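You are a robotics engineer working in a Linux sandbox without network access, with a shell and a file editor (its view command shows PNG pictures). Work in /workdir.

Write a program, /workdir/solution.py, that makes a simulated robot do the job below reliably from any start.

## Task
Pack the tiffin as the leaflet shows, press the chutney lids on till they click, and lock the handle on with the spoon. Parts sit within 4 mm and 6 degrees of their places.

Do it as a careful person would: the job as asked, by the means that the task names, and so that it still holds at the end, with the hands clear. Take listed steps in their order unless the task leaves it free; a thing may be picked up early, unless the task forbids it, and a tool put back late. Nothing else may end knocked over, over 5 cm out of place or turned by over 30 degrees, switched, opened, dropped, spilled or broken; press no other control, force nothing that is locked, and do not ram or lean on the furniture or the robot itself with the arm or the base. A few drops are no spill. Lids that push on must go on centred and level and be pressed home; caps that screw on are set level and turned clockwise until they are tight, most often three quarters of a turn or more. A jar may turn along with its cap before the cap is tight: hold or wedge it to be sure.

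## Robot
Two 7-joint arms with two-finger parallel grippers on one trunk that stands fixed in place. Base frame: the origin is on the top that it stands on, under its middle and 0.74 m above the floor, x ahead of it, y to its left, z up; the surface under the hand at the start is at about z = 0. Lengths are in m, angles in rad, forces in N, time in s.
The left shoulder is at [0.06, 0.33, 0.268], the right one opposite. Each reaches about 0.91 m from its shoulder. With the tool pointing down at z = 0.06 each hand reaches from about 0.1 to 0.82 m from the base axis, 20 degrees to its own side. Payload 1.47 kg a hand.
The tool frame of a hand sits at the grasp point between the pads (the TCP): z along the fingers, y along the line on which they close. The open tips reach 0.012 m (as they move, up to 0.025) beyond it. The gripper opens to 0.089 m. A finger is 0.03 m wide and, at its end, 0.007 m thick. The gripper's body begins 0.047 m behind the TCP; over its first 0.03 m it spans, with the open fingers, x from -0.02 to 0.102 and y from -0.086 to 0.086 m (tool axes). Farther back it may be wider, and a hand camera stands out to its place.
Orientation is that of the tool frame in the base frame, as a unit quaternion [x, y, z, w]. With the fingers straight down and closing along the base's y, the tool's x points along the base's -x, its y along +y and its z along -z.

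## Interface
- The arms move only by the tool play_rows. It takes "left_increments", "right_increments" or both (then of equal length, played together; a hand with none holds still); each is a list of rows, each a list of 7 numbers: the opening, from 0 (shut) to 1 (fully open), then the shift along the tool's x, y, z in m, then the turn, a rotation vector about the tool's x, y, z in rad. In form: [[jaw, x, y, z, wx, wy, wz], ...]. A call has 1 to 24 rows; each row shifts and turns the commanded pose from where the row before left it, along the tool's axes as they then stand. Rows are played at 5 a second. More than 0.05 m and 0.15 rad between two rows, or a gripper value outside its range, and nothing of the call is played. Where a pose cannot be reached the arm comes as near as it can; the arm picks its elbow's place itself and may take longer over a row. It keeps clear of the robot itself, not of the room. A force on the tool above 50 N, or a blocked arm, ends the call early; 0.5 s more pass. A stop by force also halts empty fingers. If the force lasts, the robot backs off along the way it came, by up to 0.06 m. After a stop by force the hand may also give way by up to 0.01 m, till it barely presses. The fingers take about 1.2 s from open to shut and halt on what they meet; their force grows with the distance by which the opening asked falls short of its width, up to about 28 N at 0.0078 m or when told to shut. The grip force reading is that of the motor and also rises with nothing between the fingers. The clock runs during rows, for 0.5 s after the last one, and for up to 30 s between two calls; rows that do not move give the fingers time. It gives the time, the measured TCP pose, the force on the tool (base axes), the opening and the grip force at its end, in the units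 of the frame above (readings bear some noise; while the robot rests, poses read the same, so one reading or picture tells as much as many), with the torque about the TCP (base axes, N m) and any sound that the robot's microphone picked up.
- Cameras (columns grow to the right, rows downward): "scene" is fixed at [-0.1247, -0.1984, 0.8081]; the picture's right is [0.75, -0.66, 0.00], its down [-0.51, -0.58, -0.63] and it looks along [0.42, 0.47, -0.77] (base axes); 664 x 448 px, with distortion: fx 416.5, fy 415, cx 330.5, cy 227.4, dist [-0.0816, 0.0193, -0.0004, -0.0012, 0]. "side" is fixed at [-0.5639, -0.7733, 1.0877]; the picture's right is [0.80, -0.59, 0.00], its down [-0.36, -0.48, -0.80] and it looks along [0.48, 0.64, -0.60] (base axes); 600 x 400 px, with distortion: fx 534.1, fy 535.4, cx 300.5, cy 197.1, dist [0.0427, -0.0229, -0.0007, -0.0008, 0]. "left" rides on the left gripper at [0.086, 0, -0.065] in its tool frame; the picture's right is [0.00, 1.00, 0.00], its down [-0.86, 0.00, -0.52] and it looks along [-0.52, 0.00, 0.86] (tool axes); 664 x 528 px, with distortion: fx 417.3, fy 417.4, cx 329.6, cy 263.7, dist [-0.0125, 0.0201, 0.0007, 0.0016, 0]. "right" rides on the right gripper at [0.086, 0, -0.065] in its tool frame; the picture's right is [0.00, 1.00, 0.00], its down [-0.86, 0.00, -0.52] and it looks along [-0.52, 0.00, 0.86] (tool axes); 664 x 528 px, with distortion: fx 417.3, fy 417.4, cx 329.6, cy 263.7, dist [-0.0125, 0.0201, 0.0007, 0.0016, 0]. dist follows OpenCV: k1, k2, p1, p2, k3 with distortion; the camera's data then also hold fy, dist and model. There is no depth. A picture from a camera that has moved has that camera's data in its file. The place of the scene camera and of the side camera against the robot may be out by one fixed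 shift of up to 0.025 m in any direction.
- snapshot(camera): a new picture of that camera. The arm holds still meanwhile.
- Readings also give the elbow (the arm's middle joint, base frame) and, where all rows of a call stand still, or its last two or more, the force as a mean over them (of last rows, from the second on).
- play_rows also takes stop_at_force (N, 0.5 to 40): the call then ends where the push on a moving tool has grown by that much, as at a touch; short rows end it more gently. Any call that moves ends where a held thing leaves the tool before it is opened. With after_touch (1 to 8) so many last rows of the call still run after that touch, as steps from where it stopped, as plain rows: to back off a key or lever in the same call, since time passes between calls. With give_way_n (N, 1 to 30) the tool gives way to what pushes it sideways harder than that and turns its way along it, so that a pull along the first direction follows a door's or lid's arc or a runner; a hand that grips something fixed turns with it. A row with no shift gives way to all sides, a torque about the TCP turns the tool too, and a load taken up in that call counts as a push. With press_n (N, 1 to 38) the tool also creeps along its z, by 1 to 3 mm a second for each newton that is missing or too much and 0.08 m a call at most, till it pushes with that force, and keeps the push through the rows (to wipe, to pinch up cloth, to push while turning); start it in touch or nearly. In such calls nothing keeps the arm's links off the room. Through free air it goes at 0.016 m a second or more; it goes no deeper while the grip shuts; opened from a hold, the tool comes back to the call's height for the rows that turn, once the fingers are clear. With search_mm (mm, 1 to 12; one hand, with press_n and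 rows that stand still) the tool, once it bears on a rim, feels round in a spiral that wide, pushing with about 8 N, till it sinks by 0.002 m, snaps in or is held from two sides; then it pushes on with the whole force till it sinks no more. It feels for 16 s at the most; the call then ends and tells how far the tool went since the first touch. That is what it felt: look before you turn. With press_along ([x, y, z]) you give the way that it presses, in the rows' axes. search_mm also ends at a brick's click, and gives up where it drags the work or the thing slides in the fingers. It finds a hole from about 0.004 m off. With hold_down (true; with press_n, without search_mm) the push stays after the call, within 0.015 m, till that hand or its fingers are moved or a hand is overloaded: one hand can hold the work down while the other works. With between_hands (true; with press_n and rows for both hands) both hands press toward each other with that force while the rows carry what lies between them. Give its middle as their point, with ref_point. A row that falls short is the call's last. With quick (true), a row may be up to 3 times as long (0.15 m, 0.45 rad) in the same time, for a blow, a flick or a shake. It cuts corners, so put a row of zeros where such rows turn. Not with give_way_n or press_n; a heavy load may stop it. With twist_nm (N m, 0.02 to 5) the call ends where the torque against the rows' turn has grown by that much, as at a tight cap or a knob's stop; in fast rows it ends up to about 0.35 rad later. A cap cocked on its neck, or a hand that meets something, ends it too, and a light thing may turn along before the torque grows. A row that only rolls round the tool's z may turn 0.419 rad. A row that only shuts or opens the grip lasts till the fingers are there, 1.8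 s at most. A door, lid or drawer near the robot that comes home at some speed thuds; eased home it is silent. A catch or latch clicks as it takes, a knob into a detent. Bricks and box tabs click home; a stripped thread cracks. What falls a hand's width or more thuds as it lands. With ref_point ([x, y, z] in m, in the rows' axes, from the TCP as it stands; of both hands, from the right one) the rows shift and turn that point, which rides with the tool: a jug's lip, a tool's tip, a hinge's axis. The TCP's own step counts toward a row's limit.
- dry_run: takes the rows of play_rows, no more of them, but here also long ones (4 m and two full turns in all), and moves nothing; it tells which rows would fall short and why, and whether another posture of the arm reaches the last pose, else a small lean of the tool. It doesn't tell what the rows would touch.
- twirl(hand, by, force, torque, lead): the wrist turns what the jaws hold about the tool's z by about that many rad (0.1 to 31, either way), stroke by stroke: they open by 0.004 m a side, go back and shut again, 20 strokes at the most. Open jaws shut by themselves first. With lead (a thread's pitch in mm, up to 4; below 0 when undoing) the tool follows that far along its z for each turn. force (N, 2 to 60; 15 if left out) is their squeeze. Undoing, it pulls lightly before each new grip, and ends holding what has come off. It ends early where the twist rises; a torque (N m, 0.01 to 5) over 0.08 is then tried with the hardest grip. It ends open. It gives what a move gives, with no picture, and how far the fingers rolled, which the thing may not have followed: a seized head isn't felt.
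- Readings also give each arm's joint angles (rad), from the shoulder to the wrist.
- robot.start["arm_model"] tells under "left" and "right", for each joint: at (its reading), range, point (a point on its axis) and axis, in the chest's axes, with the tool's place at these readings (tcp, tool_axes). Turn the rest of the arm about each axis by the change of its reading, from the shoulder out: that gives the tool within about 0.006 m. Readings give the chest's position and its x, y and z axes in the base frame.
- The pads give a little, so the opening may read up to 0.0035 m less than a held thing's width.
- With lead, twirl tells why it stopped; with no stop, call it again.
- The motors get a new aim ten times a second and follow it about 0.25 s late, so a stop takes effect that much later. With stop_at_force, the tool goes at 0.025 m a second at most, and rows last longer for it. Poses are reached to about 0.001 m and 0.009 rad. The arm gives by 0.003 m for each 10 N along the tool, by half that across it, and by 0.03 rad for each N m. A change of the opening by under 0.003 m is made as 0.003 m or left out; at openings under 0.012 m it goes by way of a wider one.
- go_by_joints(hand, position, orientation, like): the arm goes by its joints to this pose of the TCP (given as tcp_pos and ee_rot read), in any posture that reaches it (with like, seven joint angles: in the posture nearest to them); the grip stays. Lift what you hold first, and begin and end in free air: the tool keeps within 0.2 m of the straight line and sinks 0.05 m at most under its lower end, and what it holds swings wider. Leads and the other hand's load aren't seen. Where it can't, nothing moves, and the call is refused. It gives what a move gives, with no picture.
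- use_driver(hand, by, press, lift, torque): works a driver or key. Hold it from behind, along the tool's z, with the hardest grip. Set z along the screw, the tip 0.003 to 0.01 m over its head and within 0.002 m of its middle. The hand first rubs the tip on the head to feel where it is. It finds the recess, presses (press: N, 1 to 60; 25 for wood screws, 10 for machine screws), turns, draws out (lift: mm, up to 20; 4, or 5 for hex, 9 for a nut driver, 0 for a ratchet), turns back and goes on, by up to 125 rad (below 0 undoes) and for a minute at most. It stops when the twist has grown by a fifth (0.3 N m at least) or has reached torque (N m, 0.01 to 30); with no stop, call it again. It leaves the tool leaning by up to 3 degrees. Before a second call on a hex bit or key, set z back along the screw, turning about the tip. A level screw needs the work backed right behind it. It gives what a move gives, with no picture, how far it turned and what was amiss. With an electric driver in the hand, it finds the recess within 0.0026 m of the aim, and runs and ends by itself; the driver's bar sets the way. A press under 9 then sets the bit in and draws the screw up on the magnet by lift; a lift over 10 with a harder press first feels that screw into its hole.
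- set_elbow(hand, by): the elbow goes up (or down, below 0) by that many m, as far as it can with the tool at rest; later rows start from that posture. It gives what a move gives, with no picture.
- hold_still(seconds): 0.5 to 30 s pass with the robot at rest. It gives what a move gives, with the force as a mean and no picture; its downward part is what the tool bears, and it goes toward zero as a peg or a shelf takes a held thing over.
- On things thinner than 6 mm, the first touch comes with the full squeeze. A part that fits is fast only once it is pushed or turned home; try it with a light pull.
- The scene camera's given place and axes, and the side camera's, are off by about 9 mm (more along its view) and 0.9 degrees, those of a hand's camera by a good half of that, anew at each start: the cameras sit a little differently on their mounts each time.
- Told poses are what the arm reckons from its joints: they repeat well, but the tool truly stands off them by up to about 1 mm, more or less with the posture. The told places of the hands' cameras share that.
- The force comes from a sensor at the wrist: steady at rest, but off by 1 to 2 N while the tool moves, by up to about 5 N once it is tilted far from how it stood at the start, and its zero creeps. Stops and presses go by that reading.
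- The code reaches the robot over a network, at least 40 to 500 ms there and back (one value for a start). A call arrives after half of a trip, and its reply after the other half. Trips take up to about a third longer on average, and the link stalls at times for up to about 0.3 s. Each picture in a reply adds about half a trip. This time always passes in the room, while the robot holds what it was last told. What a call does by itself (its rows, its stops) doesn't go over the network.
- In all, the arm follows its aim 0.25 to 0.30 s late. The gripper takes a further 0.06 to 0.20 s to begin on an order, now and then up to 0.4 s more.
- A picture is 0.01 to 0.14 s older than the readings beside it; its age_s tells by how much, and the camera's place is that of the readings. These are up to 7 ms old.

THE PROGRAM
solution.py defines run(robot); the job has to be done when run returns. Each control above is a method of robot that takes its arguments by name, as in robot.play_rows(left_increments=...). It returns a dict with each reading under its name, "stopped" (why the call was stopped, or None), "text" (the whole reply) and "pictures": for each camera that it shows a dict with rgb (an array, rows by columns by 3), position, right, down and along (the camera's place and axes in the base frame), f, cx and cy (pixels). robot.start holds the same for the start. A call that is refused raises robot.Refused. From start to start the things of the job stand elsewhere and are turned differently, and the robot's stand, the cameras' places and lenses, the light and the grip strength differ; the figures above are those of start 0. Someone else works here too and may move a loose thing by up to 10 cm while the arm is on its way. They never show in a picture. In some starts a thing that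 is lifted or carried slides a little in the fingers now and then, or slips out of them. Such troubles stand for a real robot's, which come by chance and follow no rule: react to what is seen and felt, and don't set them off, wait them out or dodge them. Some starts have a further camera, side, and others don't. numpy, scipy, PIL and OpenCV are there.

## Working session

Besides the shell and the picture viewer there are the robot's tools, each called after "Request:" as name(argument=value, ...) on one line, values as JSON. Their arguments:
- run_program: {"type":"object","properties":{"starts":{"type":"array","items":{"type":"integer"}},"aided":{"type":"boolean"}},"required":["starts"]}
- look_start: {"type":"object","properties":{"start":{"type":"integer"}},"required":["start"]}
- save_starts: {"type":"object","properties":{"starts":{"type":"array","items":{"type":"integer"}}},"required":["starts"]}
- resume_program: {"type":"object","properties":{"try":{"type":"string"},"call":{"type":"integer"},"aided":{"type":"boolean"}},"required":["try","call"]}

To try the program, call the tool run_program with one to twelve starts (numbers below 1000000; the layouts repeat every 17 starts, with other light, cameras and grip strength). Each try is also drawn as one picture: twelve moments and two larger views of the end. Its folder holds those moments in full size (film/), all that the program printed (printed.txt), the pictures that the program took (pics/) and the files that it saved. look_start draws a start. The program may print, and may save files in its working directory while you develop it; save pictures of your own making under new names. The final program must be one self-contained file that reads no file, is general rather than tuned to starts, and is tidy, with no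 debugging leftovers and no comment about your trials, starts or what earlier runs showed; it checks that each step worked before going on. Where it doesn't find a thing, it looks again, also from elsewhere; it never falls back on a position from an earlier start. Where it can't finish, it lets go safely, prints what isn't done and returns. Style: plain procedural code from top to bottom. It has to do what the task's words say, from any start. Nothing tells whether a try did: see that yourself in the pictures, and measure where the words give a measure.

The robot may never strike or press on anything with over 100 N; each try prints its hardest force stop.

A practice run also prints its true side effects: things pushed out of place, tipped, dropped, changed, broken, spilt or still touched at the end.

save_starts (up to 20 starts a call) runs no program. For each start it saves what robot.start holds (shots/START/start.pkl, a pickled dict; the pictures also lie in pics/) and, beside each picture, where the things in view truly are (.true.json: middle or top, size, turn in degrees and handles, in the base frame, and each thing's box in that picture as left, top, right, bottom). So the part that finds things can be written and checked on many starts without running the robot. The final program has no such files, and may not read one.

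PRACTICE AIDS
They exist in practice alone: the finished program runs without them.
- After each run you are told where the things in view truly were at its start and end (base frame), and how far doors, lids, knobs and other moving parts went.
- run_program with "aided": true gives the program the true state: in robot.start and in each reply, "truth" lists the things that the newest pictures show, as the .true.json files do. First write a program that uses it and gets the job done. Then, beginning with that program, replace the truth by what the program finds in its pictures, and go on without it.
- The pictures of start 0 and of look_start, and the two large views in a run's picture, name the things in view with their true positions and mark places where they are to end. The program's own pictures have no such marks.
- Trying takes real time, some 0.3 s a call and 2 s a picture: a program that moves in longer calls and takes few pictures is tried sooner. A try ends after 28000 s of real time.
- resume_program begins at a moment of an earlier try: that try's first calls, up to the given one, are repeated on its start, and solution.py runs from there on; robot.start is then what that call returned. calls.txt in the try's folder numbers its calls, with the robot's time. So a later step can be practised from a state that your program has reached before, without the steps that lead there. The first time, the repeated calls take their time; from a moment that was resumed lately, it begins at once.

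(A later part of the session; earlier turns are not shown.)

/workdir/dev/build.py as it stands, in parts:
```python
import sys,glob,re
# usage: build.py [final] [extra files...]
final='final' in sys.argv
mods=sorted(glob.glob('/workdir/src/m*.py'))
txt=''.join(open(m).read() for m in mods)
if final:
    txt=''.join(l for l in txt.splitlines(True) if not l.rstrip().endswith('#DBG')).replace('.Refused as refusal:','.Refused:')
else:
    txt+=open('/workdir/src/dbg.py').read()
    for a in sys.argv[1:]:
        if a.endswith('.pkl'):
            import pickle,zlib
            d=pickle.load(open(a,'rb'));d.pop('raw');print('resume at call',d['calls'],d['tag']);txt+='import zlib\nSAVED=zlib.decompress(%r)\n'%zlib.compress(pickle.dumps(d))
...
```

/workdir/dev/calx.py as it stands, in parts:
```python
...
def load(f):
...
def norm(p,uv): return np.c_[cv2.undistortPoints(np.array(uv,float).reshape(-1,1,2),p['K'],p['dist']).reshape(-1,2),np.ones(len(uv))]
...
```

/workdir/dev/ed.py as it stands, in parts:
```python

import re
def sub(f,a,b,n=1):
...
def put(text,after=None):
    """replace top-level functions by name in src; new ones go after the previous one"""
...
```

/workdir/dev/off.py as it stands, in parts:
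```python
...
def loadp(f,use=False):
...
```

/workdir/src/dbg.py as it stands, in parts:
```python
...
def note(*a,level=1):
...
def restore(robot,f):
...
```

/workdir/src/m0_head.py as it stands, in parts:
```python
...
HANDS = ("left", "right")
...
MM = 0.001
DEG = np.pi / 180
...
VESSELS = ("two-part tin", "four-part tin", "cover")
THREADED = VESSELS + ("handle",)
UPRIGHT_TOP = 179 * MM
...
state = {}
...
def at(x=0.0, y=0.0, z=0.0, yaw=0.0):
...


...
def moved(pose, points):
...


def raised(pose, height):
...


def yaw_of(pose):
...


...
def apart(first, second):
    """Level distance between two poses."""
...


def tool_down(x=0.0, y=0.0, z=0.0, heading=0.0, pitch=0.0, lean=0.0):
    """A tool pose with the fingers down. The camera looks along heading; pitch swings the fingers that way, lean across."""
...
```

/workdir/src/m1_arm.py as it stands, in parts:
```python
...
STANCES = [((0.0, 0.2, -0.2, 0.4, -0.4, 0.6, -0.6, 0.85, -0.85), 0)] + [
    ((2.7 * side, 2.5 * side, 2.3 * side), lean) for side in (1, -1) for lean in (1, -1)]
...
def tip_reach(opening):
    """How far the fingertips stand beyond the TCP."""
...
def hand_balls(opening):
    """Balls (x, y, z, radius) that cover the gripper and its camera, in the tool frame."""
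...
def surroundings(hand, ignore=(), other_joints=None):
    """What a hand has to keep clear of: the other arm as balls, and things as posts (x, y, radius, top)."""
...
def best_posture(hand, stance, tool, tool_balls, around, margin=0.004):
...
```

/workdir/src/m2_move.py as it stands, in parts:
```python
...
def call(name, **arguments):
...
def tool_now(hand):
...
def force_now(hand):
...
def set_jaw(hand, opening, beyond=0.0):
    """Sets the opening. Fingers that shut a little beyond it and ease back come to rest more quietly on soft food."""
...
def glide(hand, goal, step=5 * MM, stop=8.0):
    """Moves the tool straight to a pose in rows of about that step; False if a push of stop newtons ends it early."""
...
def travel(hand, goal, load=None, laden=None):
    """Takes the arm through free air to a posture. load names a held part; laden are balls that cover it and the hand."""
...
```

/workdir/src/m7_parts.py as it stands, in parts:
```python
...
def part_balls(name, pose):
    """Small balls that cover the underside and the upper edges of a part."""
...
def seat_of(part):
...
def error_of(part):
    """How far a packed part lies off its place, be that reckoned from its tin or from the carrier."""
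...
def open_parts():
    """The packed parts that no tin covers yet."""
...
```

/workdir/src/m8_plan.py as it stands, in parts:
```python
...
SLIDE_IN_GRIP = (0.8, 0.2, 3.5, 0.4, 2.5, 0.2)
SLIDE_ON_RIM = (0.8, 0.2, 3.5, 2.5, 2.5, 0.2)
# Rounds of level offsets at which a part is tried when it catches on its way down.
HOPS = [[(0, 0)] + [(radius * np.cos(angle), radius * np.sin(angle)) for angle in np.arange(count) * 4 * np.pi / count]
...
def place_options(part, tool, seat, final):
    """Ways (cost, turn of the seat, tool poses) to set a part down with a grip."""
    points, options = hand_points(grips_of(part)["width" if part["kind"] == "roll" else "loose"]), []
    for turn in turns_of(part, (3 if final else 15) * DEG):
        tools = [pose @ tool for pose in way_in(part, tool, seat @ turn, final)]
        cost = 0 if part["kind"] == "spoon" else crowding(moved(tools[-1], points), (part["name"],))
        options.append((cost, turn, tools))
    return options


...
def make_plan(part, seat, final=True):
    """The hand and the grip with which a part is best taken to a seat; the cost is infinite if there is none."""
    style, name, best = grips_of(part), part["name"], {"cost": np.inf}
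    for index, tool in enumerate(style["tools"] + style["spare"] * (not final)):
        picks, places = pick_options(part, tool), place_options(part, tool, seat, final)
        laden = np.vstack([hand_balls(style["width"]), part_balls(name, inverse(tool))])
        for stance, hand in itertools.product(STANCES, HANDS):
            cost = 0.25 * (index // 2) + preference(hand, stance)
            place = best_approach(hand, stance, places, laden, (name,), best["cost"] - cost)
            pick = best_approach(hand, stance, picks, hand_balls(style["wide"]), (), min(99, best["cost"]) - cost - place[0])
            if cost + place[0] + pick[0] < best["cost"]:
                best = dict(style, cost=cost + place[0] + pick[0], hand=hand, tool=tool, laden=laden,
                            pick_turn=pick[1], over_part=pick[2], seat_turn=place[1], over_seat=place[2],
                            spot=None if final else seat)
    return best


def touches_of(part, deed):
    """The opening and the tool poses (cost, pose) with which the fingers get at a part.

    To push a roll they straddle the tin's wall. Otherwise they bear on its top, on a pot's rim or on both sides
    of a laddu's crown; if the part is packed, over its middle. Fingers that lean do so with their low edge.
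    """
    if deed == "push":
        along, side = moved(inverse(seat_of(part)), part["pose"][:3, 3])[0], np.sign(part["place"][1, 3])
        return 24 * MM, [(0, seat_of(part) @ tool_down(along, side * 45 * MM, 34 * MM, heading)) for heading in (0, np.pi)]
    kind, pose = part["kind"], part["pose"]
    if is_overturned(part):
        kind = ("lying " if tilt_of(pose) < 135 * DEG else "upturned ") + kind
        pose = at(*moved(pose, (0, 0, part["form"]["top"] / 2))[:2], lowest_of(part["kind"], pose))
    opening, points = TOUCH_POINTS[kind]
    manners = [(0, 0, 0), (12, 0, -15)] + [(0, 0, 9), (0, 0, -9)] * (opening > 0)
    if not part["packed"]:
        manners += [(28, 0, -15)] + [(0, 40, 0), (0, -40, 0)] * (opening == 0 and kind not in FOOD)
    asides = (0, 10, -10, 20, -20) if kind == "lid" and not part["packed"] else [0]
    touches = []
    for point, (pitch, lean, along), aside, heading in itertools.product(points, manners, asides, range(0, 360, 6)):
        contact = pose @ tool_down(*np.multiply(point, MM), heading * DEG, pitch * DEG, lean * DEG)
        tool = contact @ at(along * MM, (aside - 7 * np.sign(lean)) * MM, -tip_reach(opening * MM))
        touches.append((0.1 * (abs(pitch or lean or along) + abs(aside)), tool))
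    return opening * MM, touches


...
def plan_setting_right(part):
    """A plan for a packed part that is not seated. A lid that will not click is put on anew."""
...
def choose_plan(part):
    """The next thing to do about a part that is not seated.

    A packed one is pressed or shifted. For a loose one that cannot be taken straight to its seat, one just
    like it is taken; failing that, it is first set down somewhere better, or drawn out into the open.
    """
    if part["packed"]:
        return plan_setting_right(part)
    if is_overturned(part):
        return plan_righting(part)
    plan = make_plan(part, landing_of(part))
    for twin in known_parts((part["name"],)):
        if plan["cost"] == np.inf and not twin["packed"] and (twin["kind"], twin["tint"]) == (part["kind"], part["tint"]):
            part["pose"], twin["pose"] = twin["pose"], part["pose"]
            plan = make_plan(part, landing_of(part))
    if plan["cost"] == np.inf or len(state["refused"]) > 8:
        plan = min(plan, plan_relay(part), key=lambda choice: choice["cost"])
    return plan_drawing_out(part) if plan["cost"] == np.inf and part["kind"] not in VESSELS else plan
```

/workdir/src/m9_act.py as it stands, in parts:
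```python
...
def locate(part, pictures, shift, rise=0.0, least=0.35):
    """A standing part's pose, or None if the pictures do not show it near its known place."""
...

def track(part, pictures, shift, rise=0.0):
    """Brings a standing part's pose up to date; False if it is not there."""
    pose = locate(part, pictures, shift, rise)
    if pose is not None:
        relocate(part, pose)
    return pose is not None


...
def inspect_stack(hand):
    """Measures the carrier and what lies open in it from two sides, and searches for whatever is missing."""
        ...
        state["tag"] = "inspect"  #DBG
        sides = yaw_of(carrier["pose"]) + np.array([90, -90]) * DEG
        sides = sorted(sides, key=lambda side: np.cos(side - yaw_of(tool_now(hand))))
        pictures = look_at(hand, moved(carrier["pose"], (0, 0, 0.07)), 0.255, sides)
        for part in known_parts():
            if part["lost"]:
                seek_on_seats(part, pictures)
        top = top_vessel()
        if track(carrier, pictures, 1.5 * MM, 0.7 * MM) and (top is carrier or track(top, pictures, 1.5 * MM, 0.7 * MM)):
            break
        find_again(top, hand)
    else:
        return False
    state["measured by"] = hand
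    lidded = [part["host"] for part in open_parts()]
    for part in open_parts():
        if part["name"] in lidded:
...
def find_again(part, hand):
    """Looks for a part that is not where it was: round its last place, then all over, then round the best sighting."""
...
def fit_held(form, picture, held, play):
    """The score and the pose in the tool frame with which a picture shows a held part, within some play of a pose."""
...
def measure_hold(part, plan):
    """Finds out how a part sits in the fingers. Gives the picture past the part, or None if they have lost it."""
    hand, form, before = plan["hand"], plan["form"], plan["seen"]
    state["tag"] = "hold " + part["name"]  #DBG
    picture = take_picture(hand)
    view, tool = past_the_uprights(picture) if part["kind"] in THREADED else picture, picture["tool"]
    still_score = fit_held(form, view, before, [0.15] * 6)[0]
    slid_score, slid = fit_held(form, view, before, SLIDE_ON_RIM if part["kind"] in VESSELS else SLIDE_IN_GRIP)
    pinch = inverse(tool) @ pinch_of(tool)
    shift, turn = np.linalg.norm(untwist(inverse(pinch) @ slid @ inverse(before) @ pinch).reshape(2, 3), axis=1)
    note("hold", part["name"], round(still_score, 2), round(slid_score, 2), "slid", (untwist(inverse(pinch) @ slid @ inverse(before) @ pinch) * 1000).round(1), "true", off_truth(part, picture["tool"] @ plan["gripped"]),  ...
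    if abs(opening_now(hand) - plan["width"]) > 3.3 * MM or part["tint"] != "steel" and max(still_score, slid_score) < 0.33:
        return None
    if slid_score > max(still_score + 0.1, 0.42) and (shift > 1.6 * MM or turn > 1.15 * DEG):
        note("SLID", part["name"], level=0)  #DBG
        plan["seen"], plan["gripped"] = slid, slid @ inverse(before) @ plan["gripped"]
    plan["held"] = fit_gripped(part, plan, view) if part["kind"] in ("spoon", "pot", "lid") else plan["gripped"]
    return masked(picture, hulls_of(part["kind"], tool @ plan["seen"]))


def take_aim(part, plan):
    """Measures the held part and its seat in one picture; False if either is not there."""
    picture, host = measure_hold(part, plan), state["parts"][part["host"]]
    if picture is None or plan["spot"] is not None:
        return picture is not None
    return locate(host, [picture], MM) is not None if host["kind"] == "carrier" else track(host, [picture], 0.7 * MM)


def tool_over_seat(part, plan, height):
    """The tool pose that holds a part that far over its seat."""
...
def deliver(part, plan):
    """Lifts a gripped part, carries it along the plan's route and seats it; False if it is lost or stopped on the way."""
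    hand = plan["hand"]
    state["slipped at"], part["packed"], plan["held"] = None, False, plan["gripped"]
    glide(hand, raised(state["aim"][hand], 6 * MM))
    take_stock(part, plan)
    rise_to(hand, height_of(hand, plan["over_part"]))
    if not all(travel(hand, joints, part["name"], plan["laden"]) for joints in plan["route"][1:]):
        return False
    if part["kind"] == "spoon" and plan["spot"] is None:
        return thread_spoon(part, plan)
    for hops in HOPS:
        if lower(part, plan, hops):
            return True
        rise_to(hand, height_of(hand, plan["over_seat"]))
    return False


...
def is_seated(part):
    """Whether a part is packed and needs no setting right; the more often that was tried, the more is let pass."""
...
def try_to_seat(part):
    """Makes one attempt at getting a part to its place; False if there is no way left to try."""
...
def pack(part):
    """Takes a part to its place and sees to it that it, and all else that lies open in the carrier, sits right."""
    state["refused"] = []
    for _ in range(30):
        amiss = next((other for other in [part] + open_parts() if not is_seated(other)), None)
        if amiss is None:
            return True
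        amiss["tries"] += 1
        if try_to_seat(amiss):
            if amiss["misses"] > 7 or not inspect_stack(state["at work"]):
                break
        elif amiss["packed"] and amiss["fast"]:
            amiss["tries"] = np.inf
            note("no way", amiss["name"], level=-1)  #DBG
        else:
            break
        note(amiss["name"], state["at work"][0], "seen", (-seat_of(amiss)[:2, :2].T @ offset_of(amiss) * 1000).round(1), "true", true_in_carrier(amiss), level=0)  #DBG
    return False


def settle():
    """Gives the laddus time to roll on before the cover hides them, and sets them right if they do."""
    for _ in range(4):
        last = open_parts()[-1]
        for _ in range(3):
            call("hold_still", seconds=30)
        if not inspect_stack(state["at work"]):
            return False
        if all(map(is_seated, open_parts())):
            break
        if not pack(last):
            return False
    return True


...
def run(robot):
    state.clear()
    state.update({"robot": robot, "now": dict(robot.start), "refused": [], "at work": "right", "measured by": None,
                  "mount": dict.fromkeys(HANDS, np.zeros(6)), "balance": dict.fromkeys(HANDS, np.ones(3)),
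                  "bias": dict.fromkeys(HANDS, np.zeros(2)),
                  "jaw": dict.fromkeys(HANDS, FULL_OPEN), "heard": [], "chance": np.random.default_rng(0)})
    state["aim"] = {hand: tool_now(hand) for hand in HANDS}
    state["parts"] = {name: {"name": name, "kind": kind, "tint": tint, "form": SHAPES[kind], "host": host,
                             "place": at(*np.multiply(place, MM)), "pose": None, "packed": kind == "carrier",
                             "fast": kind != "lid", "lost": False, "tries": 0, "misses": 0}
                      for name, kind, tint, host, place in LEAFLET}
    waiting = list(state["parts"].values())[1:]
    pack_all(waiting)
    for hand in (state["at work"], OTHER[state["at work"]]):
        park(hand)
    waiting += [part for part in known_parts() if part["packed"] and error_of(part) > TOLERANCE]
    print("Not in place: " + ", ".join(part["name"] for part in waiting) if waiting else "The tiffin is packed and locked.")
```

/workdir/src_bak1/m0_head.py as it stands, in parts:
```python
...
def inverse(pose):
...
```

View /workdir/pics/a.png

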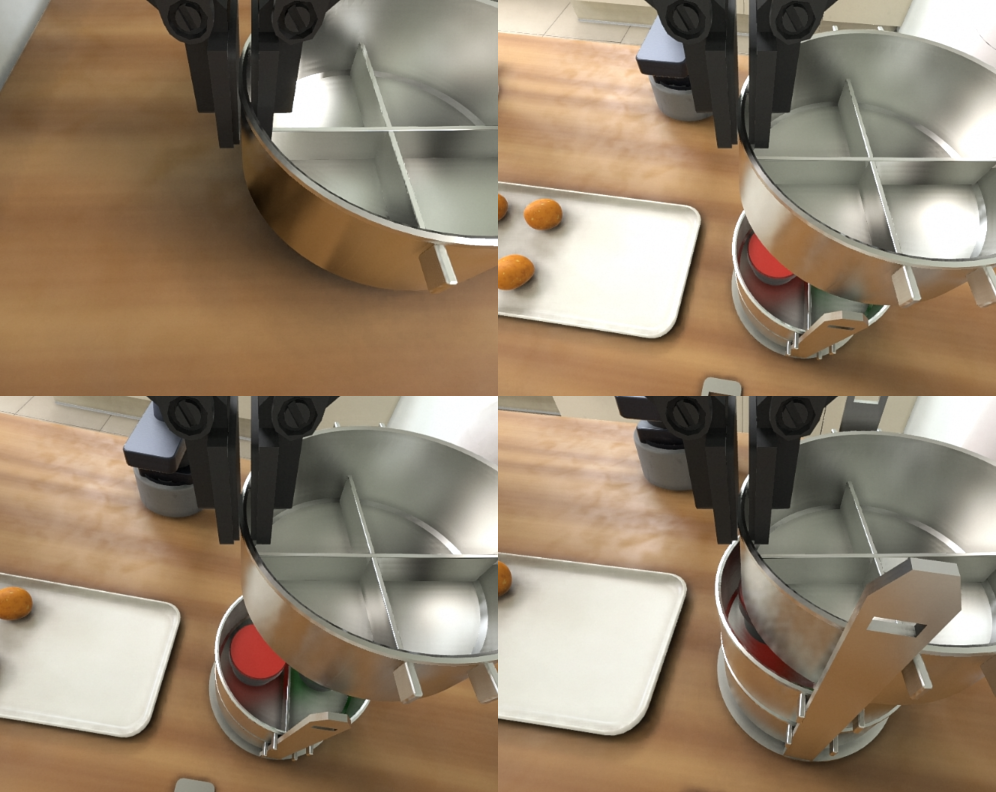

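```bash
cd /workdir && grep -n -A3 "^def apart" src/m0_head.py; grep -n "UPRIGHT_TOP" src/*.py | cut -c1-170; cat dev/x_drop.py | head -50; grep -n "1315\.\|131[0-9]\.[0-9]" runs/078_start98/calls.txt | head; tail -2 runs/078_start98/calls.txt; sed -n '800,812p' runs/078_start98/log.txt | cut -c1-150;  sed -n '778,799p' runs/078_start98/log.txt | cut -c1-150
```

```text
107:def apart(first, second):
108-    """Level distance between two poses."""
109-    return np.linalg.norm(first[:2, 3] - second[:2, 3])
110-
src/m0_head.py:47:UPRIGHT_TOP = 179 * MM
src/m7_parts.py:9:        plan = np.vstack([plan, list(itertools.product((0.063, -0.063), (0.005, -0.005), [0.005], [UPRIGHT_TOP]))])
src/m7_parts.py:51:        gaps.append((abs(abs(x) - 63 * MM) - 1.5 * MM, abs(y) - 9 * MM, z - UPRIGHT_TOP))
src/m8_plan.py:122:    return [raised(seat, UPRIGHT_TOP + 0.012 - seat[2, 3]), raised(seat, drop_of(part, tool))]
src/m8_plan.py:130:    lifts = [(0.06, 0.5), (max(0.06, UPRIGHT_TOP + 0.012 - part["pose"][2, 3]), 0)]
src/m8_plan.py:218:    options = [(cost + crowding(moved(low, points), ignore), low, [raised(low, UPRIGHT_TOP + 0.04 - low[2, 3]), low])
src/m9_act.py:106:    levels = np.arange(seat, UPRIGHT_TOP, 9 * MM) if steel else np.arange(top["pose"][2, 3] + 6 * MM, seat + 0.028, 8 * MM)

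real_deliver=deliver;real_glide=glide;real_pack=pack
class Dropped(Exception):pass
def let_fall(plan,speed=0):
    hand=plan['hand'];way=state['aim'][hand][:3,:3].T@(speed*state['dir'])
    o=plan['width']+(8 if plan['width']>.01 else 4)*MM
    call('play_rows',**{hand+'_increments':[[o/FULL_OPEN,*way,0,0,0]]*4})
    state['aim'][hand]=tool_now(hand);state['slipped at']=tool_now(hand);state['jaw'][hand]=o
    if tool_now(hand)[2,3]<.2:real_glide(hand,raised(state['aim'][hand],.03))
    set_jaw(hand,plan['tight'])
def deliver(part,plan):
    global glide
    done=state.setdefault('dropped',set())
    if part['name'] in done or plan['spot'] is not None:return real_deliver(part,plan)
    done.add(part['name']);rng=state.setdefault('rng',np.random.default_rng(int(part['pose'][0,3]*1e5)));hand=plan['hand']
    state["slipped at"], part["packed"], plan["held"] = None, False, plan["gripped"]
    d=(seat_of(part)-part['pose'])[:3,3]*(1,1,0);state['dir']=d/np.linalg.norm(d)
    glide(hand, raised(state["aim"][hand], 6 * MM));take_stock(part,plan)
    rise_to(hand, height_of(hand, plan["over_part"]))
    if rng.random()<0.55 or part['kind']=='spoon':
        R=plan['route'];u=rng.uniform(0.05,0.95)*(len(R)-1);i=int(u)
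        for j in R[1:i+1]+[R[i]+(R[i+1]-R[i])*(u-i)]:go_to_posture(hand,j)
        how='on the way';let_fall(plan,0.012)
    else:
        for j in plan['route'][1:]:travel(hand,j,part['name'],plan['laden'])
        top=(state["aim"][hand] - tool_over_seat(part, plan, 0))[2, 3]
        glide(hand,tool_over_seat(part,plan,top));take_aim(part,plan);glide(hand,tool_over_seat(part,plan,top))
        h=rng.uniform(0.5,1)*top;glide(hand,tool_over_seat(part,plan,h),1.5*MM,2.2);how=f'{h*1000:.0f} over seat';let_fall(plan)
    call('hold_still',seconds=2);state['truth']=call('snapshot',camera='scene').get('truth')
    P=at(*(state['slipped at']@plan['held'])[:2,3],0.05);o=truth_of(part,P)
    note('DROP',part['name'],how,P[:2,3].round(3),o and (o['centre'],o['tilt']),level=-1)
    return False
def pack(part):
    if part['name'] not in state['parts']:return True
    if real_pack(part):return True
    note('UNRECOVERED',part['name'],level=-1)
    if part['tint']=='steel':return False
    for n in [n for n,q in state['parts'].items() if q is part or q['host']==part['name']]:del state['parts'][n]
    return True
def settle():return True
650:650 1311.7 s play_rows
651:651 1315.6 s play_rows
652:652 1318.2 s go_by_joints
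653:653 1319.4 s hold_still
654:654 1319.6 s snapshot
706 1415.5 s go_by_joints
707 1415.7 s snapshot
[1350.5]   go left [ 0.7  -0.84  0.    2.66  0.    1.33 -0.72] 0.005 None
[1351.7]   picture 111 left inspect
[1351.7]   route left 0 1
[1356.5]   go left [ 0.71 -0.83  0.    2.65  0.    1.32  2.43] 0.059 None
[1357.7]   picture 112 left inspect
[1357.7]  track carrier 0.32 moved [  0.8   0.1  -1.8   0.   -0.  -30.5] true None inspect
[1357.7]   route left 0 1
[1359.4]   go left [ 0.6  -0.85  0.    2.31  0.    1.68  2.33] 0.04 None
[1360.6]   picture 113 left search
[1360.6]   route left 0 1
[1363.6]   go left [ 0.61 -0.7  -0.    2.23 -0.    1.61  0.76] 0.028 None
[1364.8]   picture 114 left search
[1364.8]   route left 0 1
[1315.6]   glide [258.8 116.5 244. ] [-0.  -0.7 -0.8 -9.1 -5.9  3.5] [0.8 0.4 0.5] 0.0159
[1315.6]   route left 0 1
[1318.2]   go left [ 0.71 -0.84 -0.    2.66 -0.    1.32  2.42] 0.058 None
[1319.4]   picture 105 left inspect
[1319.4]   route left 0 1
[1324.1]   go left [ 0.7  -0.85  0.    2.67  0.    1.33 -0.74] 0.007 None
[1325.3]   picture 106 left inspect
[1325.3]  track carrier 0.32 moved [-0.6  1.8 -0.4 -0.  -0.  13.1] true None inspect
[1325.3]   route left 0 1
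[1327.1]   go left [ 0.78 -0.7  -0.    2.24 -0.    1.6  -0.65] 0.012 None
[1328.3]   picture 107 left search
[1328.3]   route left 0 1
[1331.3]   go left [ 0.81 -0.86  0.    2.32  0.    1.68 -2.19] 0.017 None
[1332.6]   picture 108 left search
[1332.6]   route left 0 1
[1338.8]   go left [ 0.6  -0.86 -0.    2.32  0.    1.68  2.31] 0.069 None
[1340.0]   picture 109 left search
[1340.0]   route left 0 1
[1343.0]   go left [ 0.61 -0.71  0.    2.25  0.    1.6   0.75] 0.031 None
[1344.2]   picture 110 left search
[1344.2] ! search upper tin 0 0.73 [0.2473 0.1716 0.0942] 0 None
[1344.2]   route left 0 1
```

```bash
cd /workdir && cat > /tmp/s.py <<'E'
exec(open('dev/off.py').read())
import re
R=[];Z=[]
for f in sorted(glob.glob('runs/0[5-7]*/log.txt')):
    if f.startswith(('runs/069','runs/07')) and not f.startswith(('runs/077','runs/078')):continue
    txt=open(f).read()
    for m in re.finditer(r'track carrier (\S+) moved \[(.*?)\].* inspect',txt): R.append((float(m.group(1)),f[5:-8]))
    if f.startswith(('runs/077','runs/078','runs/068','runs/056')):
        for m in re.finditer(r'picture (\d+) \w+ pick',txt):
            try:d=pickle.load(open(f[:-7]+'p%03d.pkl'%int(m.group(1)),'rb'))
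            except:continue
            P=d['parts'];T=[p for p in P.values() if p['packed'] and p['kind'] in VESSELS]
            if T:Z.append((1000*(T[-1]['pose']-P['carrier']['pose']@T[-1]['place'])[2,3],T[-1]['name'],f[5:-8]))
A=np.array([r[0] for r in R]);print(len(A),np.percentile(A,[0.5,1,2,5,50]).round(2));print(sorted(R)[:25])
A=np.array([r[0] for r in Z]);print(len(A),np.percentile(A,[0,1,5,50,95,99,100]).round(2))
P=[loadp(f'runs/078_start98/p{n}.pkl',True) for n in (105,106)]
t=state['parts']['upper tin']
for i in range(3):track(t,P,1.5*MM,0.7*MM);print((t['pose']-seat_of(t))[:3,3]*1000)
E
python3 /tmp/s.py
```

```text
999 [0.53 0.57 0.6  0.65 0.73]
[(0.23, '078_start98'), (0.32, '078_start98'), (0.32, '078_start98'), (0.52, '054_start52'), (0.52, '054_start53'), (0.53, '054_start53'), (0.55, '054_start52'), (0.55, '054_start53'), (0.56, '054_start52'), (0.56, '054_start52'), (0.57, '054_start52'), (0.57, '077_start95'), (0.58, '054_start52'), (0.58, '056_start61'), (0.59, '054_start52'), (0.6, '054_start53'), (0.6, '054_start54'), (0.6, '056_start61'), (0.6, '056_start61'), (0.6, '056_start61'), (0.6, '077_start95'), (0.6, '077_start95'), (0.61, '056_start61'), (0.61, '056_start61'), (0.62, '052_start49')]
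797 [-0.6  -0.48 -0.26  0.2   0.74  1.3   1.81]
[0] track upper tin 0.68 moved [-2.3  2.1  3.4 -0.   0.   7.9] true None 
[ 2.5315 -1.7456  3.4363]
[0] track upper tin 0.68 moved [ 0.1  0.   0.5 -0.   0.   4.8] true None 
[ 2.4735 -1.7953  3.9172]
[0] track upper tin 0.68 moved [-0.  -0.   0.1 -0.   0.   0.7] true None 
[ 2.4726 -1.787   3.984 ]
```

```bash
cd /workdir && cp -r src src_bak10 && grep -n "THREADED\|^VESSELS" src/m0_head.py && python3 - <<'E'
exec(open('/workdir/dev/ed.py').read())
sub('m8','SLIDE_ON_RIM = (0.8, 0.2, 3.5, 2.5, 2.5, 0.2)','SLIDE_ON_RIM = (0.8, 0.2, 3.5, 2.5, 2.5, 0.2)\nLONGEST_SLIDE = 22 * MM')
put('''def sag_of(part):
    """How far a part may slide down in the fingers and still be held."""
    return LONGEST_SLIDE * (part["kind"] in THREADED)''',after='drop_of')
sub('m8','max(0.06, UPRIGHT_TOP + 0.012 - part["pose"][2, 3]), 0)]','max(0.06, UPRIGHT_TOP + 0.012 + sag_of(part) - part["pose"][2, 3]), 0)]')
sub('m8','''        options.append((cost, turn, tools))
    return options''','''        if final and sag_of(part):
            options.append((cost, turn, [raised(tools[0], sag_of(part))] + tools))
            cost += 1
        options.append((cost, turn, tools))
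    return options''')
sub('m8','''        for stance, hand in itertools.product(STANCES, HANDS):
            cost = 0.25 * (index // 2)''','''        sagged = np.vstack([laden, part_balls(name, at(z=sag_of(part)) @ inverse(tool))])
        for stance, hand in itertools.product(STANCES, HANDS):
            cost = 0.25 * (index // 2)''')
sub('m8','tool=tool, laden=laden,','tool=tool, laden=sagged,')
sub('m8','''    A packed one is pressed or shifted. For a loose one that cannot be taken straight to its seat, one just
    like it is taken; failing that, it is first set down somewhere better, or drawn out into the open.
    """
    if part["packed"]:
        return plan_setting_right(part)
''','''    A packed one is pressed or shifted, and one that is stuck goes back to where it stood. For a loose one that
    cannot be taken straight to its seat, one just like it is taken; failing that, it is first set down
    somewhere better, or drawn out into the open.
    """
    if part["packed"]:
        return plan_setting_right(part)
    if is_stuck(part):
        return make_plan(part, part["stood"], final=False)
''')
put('''def is_stuck(part):
    """Whether a tin or the cover has come to rest in the stack, but not on its seat."""
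    return part["kind"] in VESSELS and not part["packed"] and apart(part["pose"], seat_of(part)) < 0.06''',after='is_overturned')
sub('m9','''    slid_score, slid = fit_held(form, view, before, SLIDE_ON_RIM if part["kind"] in VESSELS else SLIDE_IN_GRIP)
''','''    play = SLIDE_ON_RIM if part["kind"] in VESSELS else SLIDE_IN_GRIP
    slides = [fit_held(form, view, at(z=sag) @ before, play) for sag in np.arange(0, sag_of(part) + MM, 8 * MM)]
    slid_score, slid = max(slides, key=lambda slide: slide[0])
''')
put('''def take_aim(part, plan):
    """Measures the held part and its seat in one picture; False if either is not there, or if the stack has moved."""
    picture, host = measure_hold(part, plan), state["parts"][part["host"]]
    if picture is None or plan["spot"] is not None:
        return picture is not None
    if host["kind"] != "carrier":
        return track(host, [picture], 0.7 * MM)
    pose = locate(host, [picture], MM)
    return pose is not None and apart(pose, host["pose"]) < 2.4 * MM and abs(yaw_of(inverse(pose) @ host["pose"])) < 1.7 * DEG''')
sub('m9','''    state["slipped at"], part["packed"], plan["held"] = None, False, plan["gripped"]
''','''    state["slipped at"], part["packed"], plan["held"] = None, False, plan["gripped"]
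    if not is_stuck(part):
        part["stood"] = part["pose"]
''')
sub('m9','"pose": None, "packed": kind == "carrier",\n                             "fast": kind != "lid", "lost": False,','"pose": None, "stood": None,\n                             "packed": kind == "carrier", "fast": kind != "lid", "lost": False,')
sub('m9','''def track(part, pictures, shift, rise=0.0):
    """Brings a standing part's pose up to date; False if it is not there."""
    pose = locate(part, pictures, shift, rise)''','''def track(part, pictures, shift, rise=0.0, least=0.35):
    """Brings a standing part's pose up to date; False if it is not there."""
    pose = locate(part, pictures, shift, rise, least)''')
sub('m9','if track(carrier, pictures, 1.5 * MM, 0.7 * MM) and','if track(carrier, pictures, 1.5 * MM, 0.7 * MM, 0.42) and')
put('''def first_amiss(part):
    """The first part up to a given one that is loose, or else one that lies open in the carrier and is not seated."""
    due = list(state["parts"].values())[:list(state["parts"]).index(part["name"]) + 1]
    loose = [other for other in due if not other["packed"]]
    return next((other for other in loose + [part] + open_parts() if not is_seated(other)), None)


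def check_on(part):
    """Looks at what has become of a part and of the stack; False if that cannot be made out.

    A tin that stands proud of its seat, or that hides the stack, is searched for as one that is stuck.
    """
    made_out = inspect_stack(state["at work"])
    proud = part["packed"] and (part["pose"] - seat_of(part))[2, 3] > 2.7 * MM
    if part["kind"] not in VESSELS or made_out and not proud:
        return made_out
    part.update(packed=False, lost=True, misses=part["misses"] + 1)
    return find_again(part, state["at work"]) and is_stuck(part)''',after='thread_spoon')
sub('m9','''        amiss = next((other for other in [part] + open_parts() if not is_seated(other)), None)
''','''        amiss = first_amiss(part)
''')
sub('m9','''amiss["misses"] > 7 or not inspect_stack(state["at work"]):''','''amiss["misses"] > 7 or not check_on(amiss):''')
sub('m9','''        if all(map(is_seated, open_parts())):
            break''','''        if first_amiss(last) is None:
            break''')
E
cat > dev/x_98.py <<'E'

def run(robot):
    restore(robot,SAVED);state['at work']='left';state['jaw']['left']=.016;state['aim']={h:tool_now(h) for h in HANDS};state['calls']=0
    for p in state['parts'].values():p['stood']=None
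    t=state['parts']['upper tin'];t['stood']=at(.4223,.4655,0,-2*DEG)
    print(check_on(t),is_stuck(t),t['pose'][:3,3])
    print(pack(t))
E
python3 dev/build.py >/dev/null; python3 dev/t_hold.py upper 'runs/078_start98' | cut -c1-150; python3 dev/t_hold.py tin,cover,handle 'runs/05[46]_start*' > /tmp/hold_after2.txt 2>&1;  grep -c "^ " /tmp/hold_after2.txt; grep SLID /tmp/hold_after2.txt | cut -c1-100
```

```text
45:VESSELS = ("two-part tin", "four-part tin", "cover")
46:THREADED = VESSELS + ("handle",)
078_start98 upper tin pitch -0 stock [ 1.5 -0.9 -1. 6.4 2. 20.2]
 -0.07 0.81 slid [ -0.1 0.6 18. -22.9 36.7 4.7] SLID held [ -1.7 1.5 -19.3 22.9 36.7 -4.9]
 0.8 0.8 slid [ 0.1 -0.1 -0.6 -4.9 2.6 2. ] held [ -1.7 1.5 -19.3 22.9 36.7 -4.9]
 0.29 0.81 slid [-0.8 0.3 -0.3 68.3 41.9 -0.9] SLID held [ -3.2 -2. -14.9 -45.5 78.5 -4.5]
116
 0.53 0.67 slid [-0.8 0.7 -1.5 16.2 3.8 -1.8] SLID held [-0.6 -0.3 0.6 16.2 -3.8 1.8]
 0.07 0.68 slid [ -0.4 0.2 4.7 -20.8 -32.4 1.3] SLID held [ 1.6 1. -5.8 20.7 -32.5 -1.3]
 0.25 0.78 slid [ 0.1 0. 4.1 -8.5 -9.4 0. ] SLID held [ 0.3 0.4 -4.6 8.5 -9.4 -0. ]
 0.23 0.77 slid [-0.8 -0.2 5.6 -0.8 -0.4 5.6] SLID held [ 0.5 -0.1 -5.7 0.8 -0.4 -5.6]
 0.46 0.58 slid [ -0.3 -0.4 24. 6.6 -56.5 0.6] SLID held [ 1.3 -0.4 -23.6 -6.5 -56.5 -0.9]
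 0.51 0.8 slid [-1.3 -0.1 3. 5.7 4.3 1.9] SLID held [ 1. -0.6 -2.7 -4.4 5.6 -1.9]
 0.33 0.76 slid [ 0.4 0.5 1.6 1.7 -2.9 -3.2] SLID held [-0.1 0.5 -1.5 -1.6 -2.9 3.2]
 0.38 0.62 slid [-0.5 -0.6 0.5 -4.4 28.6 4.2] SLID held [ -0.2 0.5 -0.2 -4.5 -28.6 -4.1]
 0.28 0.51 slid [ -0.4 -0. -0.2 -14.4 78.3 2.8] SLID held [ 0.9 0.3 0.8 -18.7 -106.9 -7. ]
 0.47 0.7 slid [-1.7 0.4 -0.5 -7.6 1.4 -1.4] SLID held [-0.7 1.6 0.5 -1.4 7.6 1.4]
```

```bash
cd /workdir && python3 - <<'E'
exec(open('/workdir/dev/ed.py').read())
sub('m9','max(slides, key=lambda slide: slide[0])','max(slides, key=lambda slide: slide[0] - 8 * abs((slide[1] - before)[2, 3]))')
E
python3 dev/t_hold.py upper 'runs/078_start98' | cut -c1-150; python3 dev/t_hold.py tin,cover,handle 'runs/05[46]_start*' > /tmp/hold_after2.txt 2>&1; python3 dev/t_hold.py tin,cover,handle 'runs/07[78]_start*' >> /tmp/hold_after2.txt 2>&1; grep -c "^ " /tmp/hold_after2.txt; grep SLID /tmp/hold_after2.txt | cut -c1-100; python3 - <<'E'
import pickle
d=pickle.load(open('runs/078_start98/p105.pkl','rb'));print(d['calls'],d['parts']['upper tin']['packed'])
E
python3 dev/build.py runs/078_start98/p105.pkl dev/x_98.py
```

```text
078_start98 upper tin pitch -0 stock [ 1.5 -0.9 -1. 6.4 2. 20.2]
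 -0.07 0.81 slid [ -0.1 0.6 18. -22.9 36.7 4.7] SLID held [ -1.7 1.5 -19.3 22.9 36.7 -4.9]
 0.8 0.8 slid [ 0.1 -0.1 -0.6 -4.9 2.6 2. ] held [ -1.7 1.5 -19.3 22.9 36.7 -4.9]
 0.29 0.8 slid [-1. -0.1 0.3 67.9 36.1 -2.9] SLID held [ -2.5 -2.4 -15.6 -45. 72.8 -2.4]
221
 0.53 0.67 slid [-0.8 0.7 -1.5 16.2 3.8 -1.8] SLID held [-0.6 -0.3 0.6 16.2 -3.8 1.8]
 0.07 0.68 slid [ -0.4 0.2 4.7 -20.8 -32.4 1.3] SLID held [ 1.6 1. -5.8 20.7 -32.5 -1.3]
 0.25 0.78 slid [ 0.1 0. 4.1 -8.5 -9.4 0. ] SLID held [ 0.3 0.4 -4.6 8.5 -9.4 -0. ]
 0.23 0.77 slid [-0.8 -0.2 5.6 -0.8 -0.4 5.6] SLID held [ 0.5 -0.1 -5.7 0.8 -0.4 -5.6]
 0.46 0.57 slid [ -0.1 -0.3 -0.5 -23. 1.7 1.2] SLID held [-0.1 0.2 -0.8 23. 1.7 -1.3]
 0.51 0.8 slid [-1.3 -0.1 3. 5.7 4.3 1.9] SLID held [ 1. -0.6 -2.7 -4.4 5.6 -1.9]
 0.33 0.76 slid [ 0.4 0.5 1.6 1.7 -2.9 -3.2] SLID held [-0.1 0.5 -1.5 -1.6 -2.9 3.2]
 0.38 0.62 slid [-0.5 -0.6 0.5 -4.4 28.6 4.2] SLID held [ -0.2 0.5 -0.2 -4.5 -28.6 -4.1]
 0.28 0.51 slid [ -0.4 -0. -0.2 -14.4 78.3 2.8] SLID held [ 0.9 0.3 0.8 -18.7 -106.9 -7. ]
 0.47 0.7 slid [-1.7 0.4 -0.5 -7.5 1. -1.3] SLID held [-0.7 1.6 0.5 -1. 7.5 1.3]
 0.32 0.89 slid [-0.5 -0.2 6.2 -1.5 6.2 2.8] SLID held [ 0.1 -0.2 -6.3 1.5 6.1 -2.8]
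 0.37 0.69 slid [ -0.3 -0.1 3.1 -21.6 1.9 2. ] SLID held [-0.8 0.2 -3.1 -1.9 21.6 -2. ]
 -0.07 0.81 slid [ -0.1 0.6 18. -22.9 36.7 4.7] SLID held [ -1.7 1.5 -19.3 22.9 36.7 -4.9]
 0.29 0.8 slid [-1. -0.1 0.3 67.9 36.1 -2.9] SLID held [ -2.5 -2.4 -15.6 -45. 72.8 -2.4]
654 True
resume at call 654 inspect
2308 lines
```

Request:
resume_program(try="078_start98", call=654, aided=true)

```text
start 98: the program ran to its end; ended at 1678 s after 184 calls; force stops 0; side effects: none; picture: runs/079_start98/film.png
truly, at the start (base frame, m): tiffin carrier middle [0.245, 0.173, 0.09], turned -171.0 degrees; two-part tiffin tin middle [0.233, 0.339, 0.025], turned -99.0 degrees; two-part tiffin tin middle [0.173, 0.522, 0.025], turned -96.0 degrees; four-part tiffin tin middle [0.422, 0.467, 0.025], turned -2.0 degrees; shallow tiffin cover middle [0.406, 0.292, 0.009], turned -98.0 degrees; carrying handle middle [0.414, 0.109, 0.025], turned 0.0 degrees; locking spoon middle [0.4, -0.085, 0.019], turned -102.0 degrees; cheela roll middle [0.249, 0.017, 0.015], turned -2.0 degrees; cheela roll middle [0.249, -0.043, 0.015], turned 3.0 degrees; laddu middle [0.218, -0.102, 0.019], turned 90.0 degrees; laddu middle [0.218, -0.164, 0.019], turned 160.0 degrees; laddu middle [0.28, -0.102, 0.019], turned -130.0 degrees; laddu middle [0.28, -0.164, 0.019], turned -60.0 degrees; mint chutney pot middle [0.578, -0.103, 0.014], turned 123.0 degrees; tomato chutney pot middle [0.135, -0.03, 0.014], turned -73.0 degrees; chutney pot lid middle [0.388, -0.241, 0.005], turned 69.0 degrees
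truly, at the end (base frame, m): tiffin carrier middle [0.247, 0.161, 0.09], turned 178.0 degrees; two-part tiffin tin middle [0.246, 0.162, 0.029], turned 179.0 degrees; two-part tiffin tin middle [0.246, 0.161, 0.073], turned 179.0 degrees; four-part tiffin tin middle [0.245, 0.162, 0.117], turned 178.0 degrees; shallow tiffin cover middle [0.406, 0.292, 0.009], turned -98.0 degrees; carrying handle middle [0.414, 0.109, 0.025], turned 0.0 degrees; locking spoon middle [0.4, -0.085, 0.019], turned -102.0 degrees; cheela roll middle [0.246, 0.142, 0.021], turned -1.0 degrees; cheela roll middle [0.247, 0.182, 0.021], turned -1.0 degrees; laddu middle [0.218, -0.102, 0.019], turned 90.0 degrees; laddu middle [0.218, -0.164, 0.019], turned 160.0 degrees; laddu middle [0.28, -0.102, 0.019], turned -130.0 degrees; laddu middle [0.28, -0.164, 0.019], turned -60.0 degrees; mint chutney pot middle [0.242, 0.191, 0.068], turned -27.0 degrees; tomato chutney pot middle [0.244, 0.135, 0.068], turned 4.0 degrees; chutney pot lid middle [0.242, 0.191, 0.08], turned -111.0 degrees
True True [0.2475 0.1726 0.0971]
True
```

```bash
cd /workdir && grep -n "picture" runs/078_start100/log.txt | awk -F'[][]' '$2>2340 && $2<2380' ; cat > dev/x_lad.py <<'E'

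def laddus(tag):
    T=[o for o in call('snapshot',camera='left').get('truth') or [] if o['name']=='laddu']
    out=[]
    for n in ('first','second','third','fourth'):
        p=state['parts'][n+' laddu'];o=min(T,key=lambda o:np.linalg.norm(np.array(o['centre'][:2])-p['pose'][:2,3]),default=None)
        if o is None:continue
        d=moved(inverse(seat_of(p)),o['centre'])*1000
        out.append('%s(%.1f,%.1f) y%d t%d'%(n[:2],d[0],d[1],o['yaw'],o['tilt']) if abs(d[:2]).max()<15 else '-')
    note(tag,*out,level=-1)
def over(hand,tool):
    for st in STANCES:
        j=best_posture(hand,st,tool,hand_balls(0),surroundings(hand))
        if j is not None:return travel(hand,j)
def rim_tool(z):
    c=state['parts']['upper tin']['pose']
    return min((c@at(yaw=a)@tool_down(0,58.8*MM,z+tip_reach(0),h) for a in (0,np.pi) for h in (0,np.pi)),key=lambda t:-t[:3,0]@(-1,0,0)+(t[0,3]))
def run(robot):
    restore(robot,SAVED);state['at work']=h='left';state['aim']={h:tool_now(h) for h in HANDS};state['calls']=0
    for p in state['parts'].values():p['stood']=None
    laddus('start')
    set_jaw(h,0);low=rim_tool(.05);print(over(h,raised(low,.07)));laddus('over')
    for stop,step in ((2,0.6),(2,1.5),(3,3),(4,5)):
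        glide(h,raised(low,.012));r=glide(h,raised(low,-.004),step*MM,stop);f=force_now(h);glide(h,raised(low,.07));laddus(f'tap {stop} {step} {r} {f}')
E
python3 dev/build.py runs/078_start100/p$(grep "picture" runs/078_start100/log.txt | awk -F'[][]' '$2>2340 && $2<2360' | tail -1 | awk '{print $3}').pkl dev/x_lad.py
```

```text
1413:[2347.8]   picture 170 left inspect
1418:[2356.2]   picture 171 left inspect
1433:[2378.5]   picture 172 left pick cover
resume at call 1215 inspect
2325 lines
```

Request:
resume_program(try="078_start100", call=1215, aided=true)

```text
start 100: the program ran to its end; ended at 2403 s after 24 calls; force stops 0; side effects: none; picture: runs/080_start100/film.png
truly, at the start (base frame, m): tiffin carrier middle [0.242, 0.297, 0.09], turned 115.0 degrees; two-part tiffin tin middle [0.169, 0.485, 0.025], turned -78.0 degrees; four-part tiffin tin middle [0.497, 0.624, 0.025], turned -104.0 degrees; shallow tiffin cover middle [0.457, 0.405, 0.009], turned -88.0 degrees; carrying handle middle [0.46, 0.263, 0.025], turned -2.0 degrees; locking spoon middle [0.498, 0.085, 0.019], turned -84.0 degrees; cheela roll middle [0.205, 0.14, 0.015], turned 0.0 degrees; cheela roll middle [0.207, 0.08, 0.015], turned 5.0 degrees; laddu middle [0.178, 0.02, 0.019], turned 92.0 degrees; laddu middle [0.179, -0.042, 0.019], turned 162.0 degrees; laddu middle [0.239, 0.022, 0.019], turned -128.0 degrees; laddu middle [0.241, -0.04, 0.019], turned -58.0 degrees; mint chutney pot middle [0.349, 0.03, 0.014], turned 36.0 degrees; tomato chutney pot middle [0.631, 0.055, 0.014], turned -64.0 degrees; chutney pot lid middle [0.552, -0.004, 0.005], turned -5.0 degrees; chutney pot lid middle [0.447, -0.104, 0.005], turned 28.0 degrees
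truly, at the end (base frame, m): tiffin carrier middle [0.238, 0.296, 0.09], turned 114.0 degrees; two-part tiffin tin middle [0.239, 0.297, 0.029], turned -66.0 degrees; two-part tiffin tin middle [0.239, 0.297, 0.073], turned 114.0 degrees; four-part tiffin tin middle [0.238, 0.297, 0.117], turned 114.0 degrees; shallow tiffin cover middle [0.457, 0.405, 0.009], turned -88.0 degrees; carrying handle middle [0.46, 0.263, 0.025], turned -2.0 degrees; locking spoon middle [0.498, 0.085, 0.019], turned -84.0 degrees; cheela roll middle [0.257, 0.305, 0.021], turned 113.0 degrees; cheela roll middle [0.219, 0.288, 0.021], turned -67.0 degrees; laddu middle [0.224, 0.269, 0.112], turned 150.0 degrees; laddu middle [0.248, 0.326, 0.112], turned 157.0 degrees; laddu middle [0.208, 0.306, 0.112], turned 164.0 degrees; laddu middle [0.267, 0.288, 0.112], turned 119.0 degrees; mint chutney pot middle [0.21, 0.286, 0.068], turned 15.0 degrees; tomato chutney pot middle [0.263, 0.308, 0.068], turned 19.0 degrees; chutney pot lid middle [0.21, 0.286, 0.08], turned 108.0 degrees
[2352] start fi(-2.5,-0.0) y120 t35 se(1.6,-1.8) y164 t35 th(-0.5,-1.1) y157 t35 fo(-2.1,-2.1) y150 t35
True
[2366] over fi(-2.5,-0.0) y120 t35 se(1.6,-1.8) y164 t35 th(-0.5,-1.1) y157 t35 fo(-2.1,-2.1) y150 t35
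[2378] tap 2 0.6 False [0.2 0.9 0. ] fi(-2.5,-0.0) y120 t35 se(1.6,-1.8) y164 t35 th(-0.5,-1.1) y157 t35 fo(-2.1,-2.1) y150 t35
[2387] tap 2 1.5 False [ 0.6  0.9 -0.3] fi(-2.5,-0.0) y120 t35 se(1.6,-1.8) y164 t35 th(-0.5,-1.1) y157 t35 fo(-2.1,-2.1) y150 t35
[2395] tap 3 3 False [0.1 0.6 0.3] fi(-2.1,0.9) y120 t35 se(1.6,-1.8) y164 t35 th(-0.5,-1.1) y157 t35 fo(-2.1,-2.1) y150 t35
[2403] tap 4 5 False [0.3 1.2 0.5] fi(-2.1,0.9) y119 t35 se(1.6,-1.8) y164 t35 th(-0.5,-1.1) y157 t35 fo(-2.1,-2.1) y150 t35
```

```bash
cd /workdir && python3 - <<'E'
s=open('dev/x_lad.py').read()
s=s[:s.index('def run(robot)')]+'''def one(p):
    T=[o for o in call('snapshot',camera='left').get('truth') or [] if o['name']=='laddu']
    o=min(T,key=lambda o:np.linalg.norm(np.array(o['centre'][:2])-p['pose'][:2,3]),default=None)
    if o is None or np.linalg.norm(np.array(o['centre'][:2])-p['pose'][:2,3])>.015:return '-'
    d=moved(inverse(seat_of(p)),o['centre'])*1000;p['pose']=at(*(o['centre'][:2]-p['pose'][:2,3]))@p['pose']
    return '(%.1f,%.1f) y%d t%d'%(d[0],d[1],o['yaw'],o['tilt'])
def tap(h):
    set_jaw(h,0);low=rim_tool(.05);over(h,raised(low,.07))
    glide(h,raised(low,.012));glide(h,raised(low,-.004),5*MM,4);glide(h,raised(low,.07))
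def run(robot):
    restore(robot,SAVED);state['at work']=h='left';state['aim']={h:tool_now(h) for h in HANDS};state['calls']=0
    for p in state['parts'].values():p['stood']=None
    rng=np.random.default_rng(1);L=[state['parts'][n+' laddu'] for n in ('first','second','third','fourth')];home=[p['place'].copy() for p in L]
    for p in L:one(p)
    for i in range(24):
        p=L[i%4];p['tries']=(i//4)%2
        while True:
            p['place']=at(*rng.uniform(-2.5,2.5,2)*MM)@home[i%4]
            if 2.5*MM<error_of(p)<5*MM:break
        a=one(p);ok=try_to_seat(p);b=one(p);call('hold_still',seconds=10);c=one(p)
        line=f"{p['name'][:2]} lifted{p['tries']} {a} -> {b}"+(f" wait {c}" if c!=b else '')
        if 't35' not in c:
            tap(h);line+=' tap '+one(p)
        note(line,level=-1)
'''
open('dev/x_lad.py','w').write(s)
E
python3 dev/build.py runs/078_start100/p171.pkl dev/x_lad.py
```

```text
resume at call 1215 inspect
2342 lines
```

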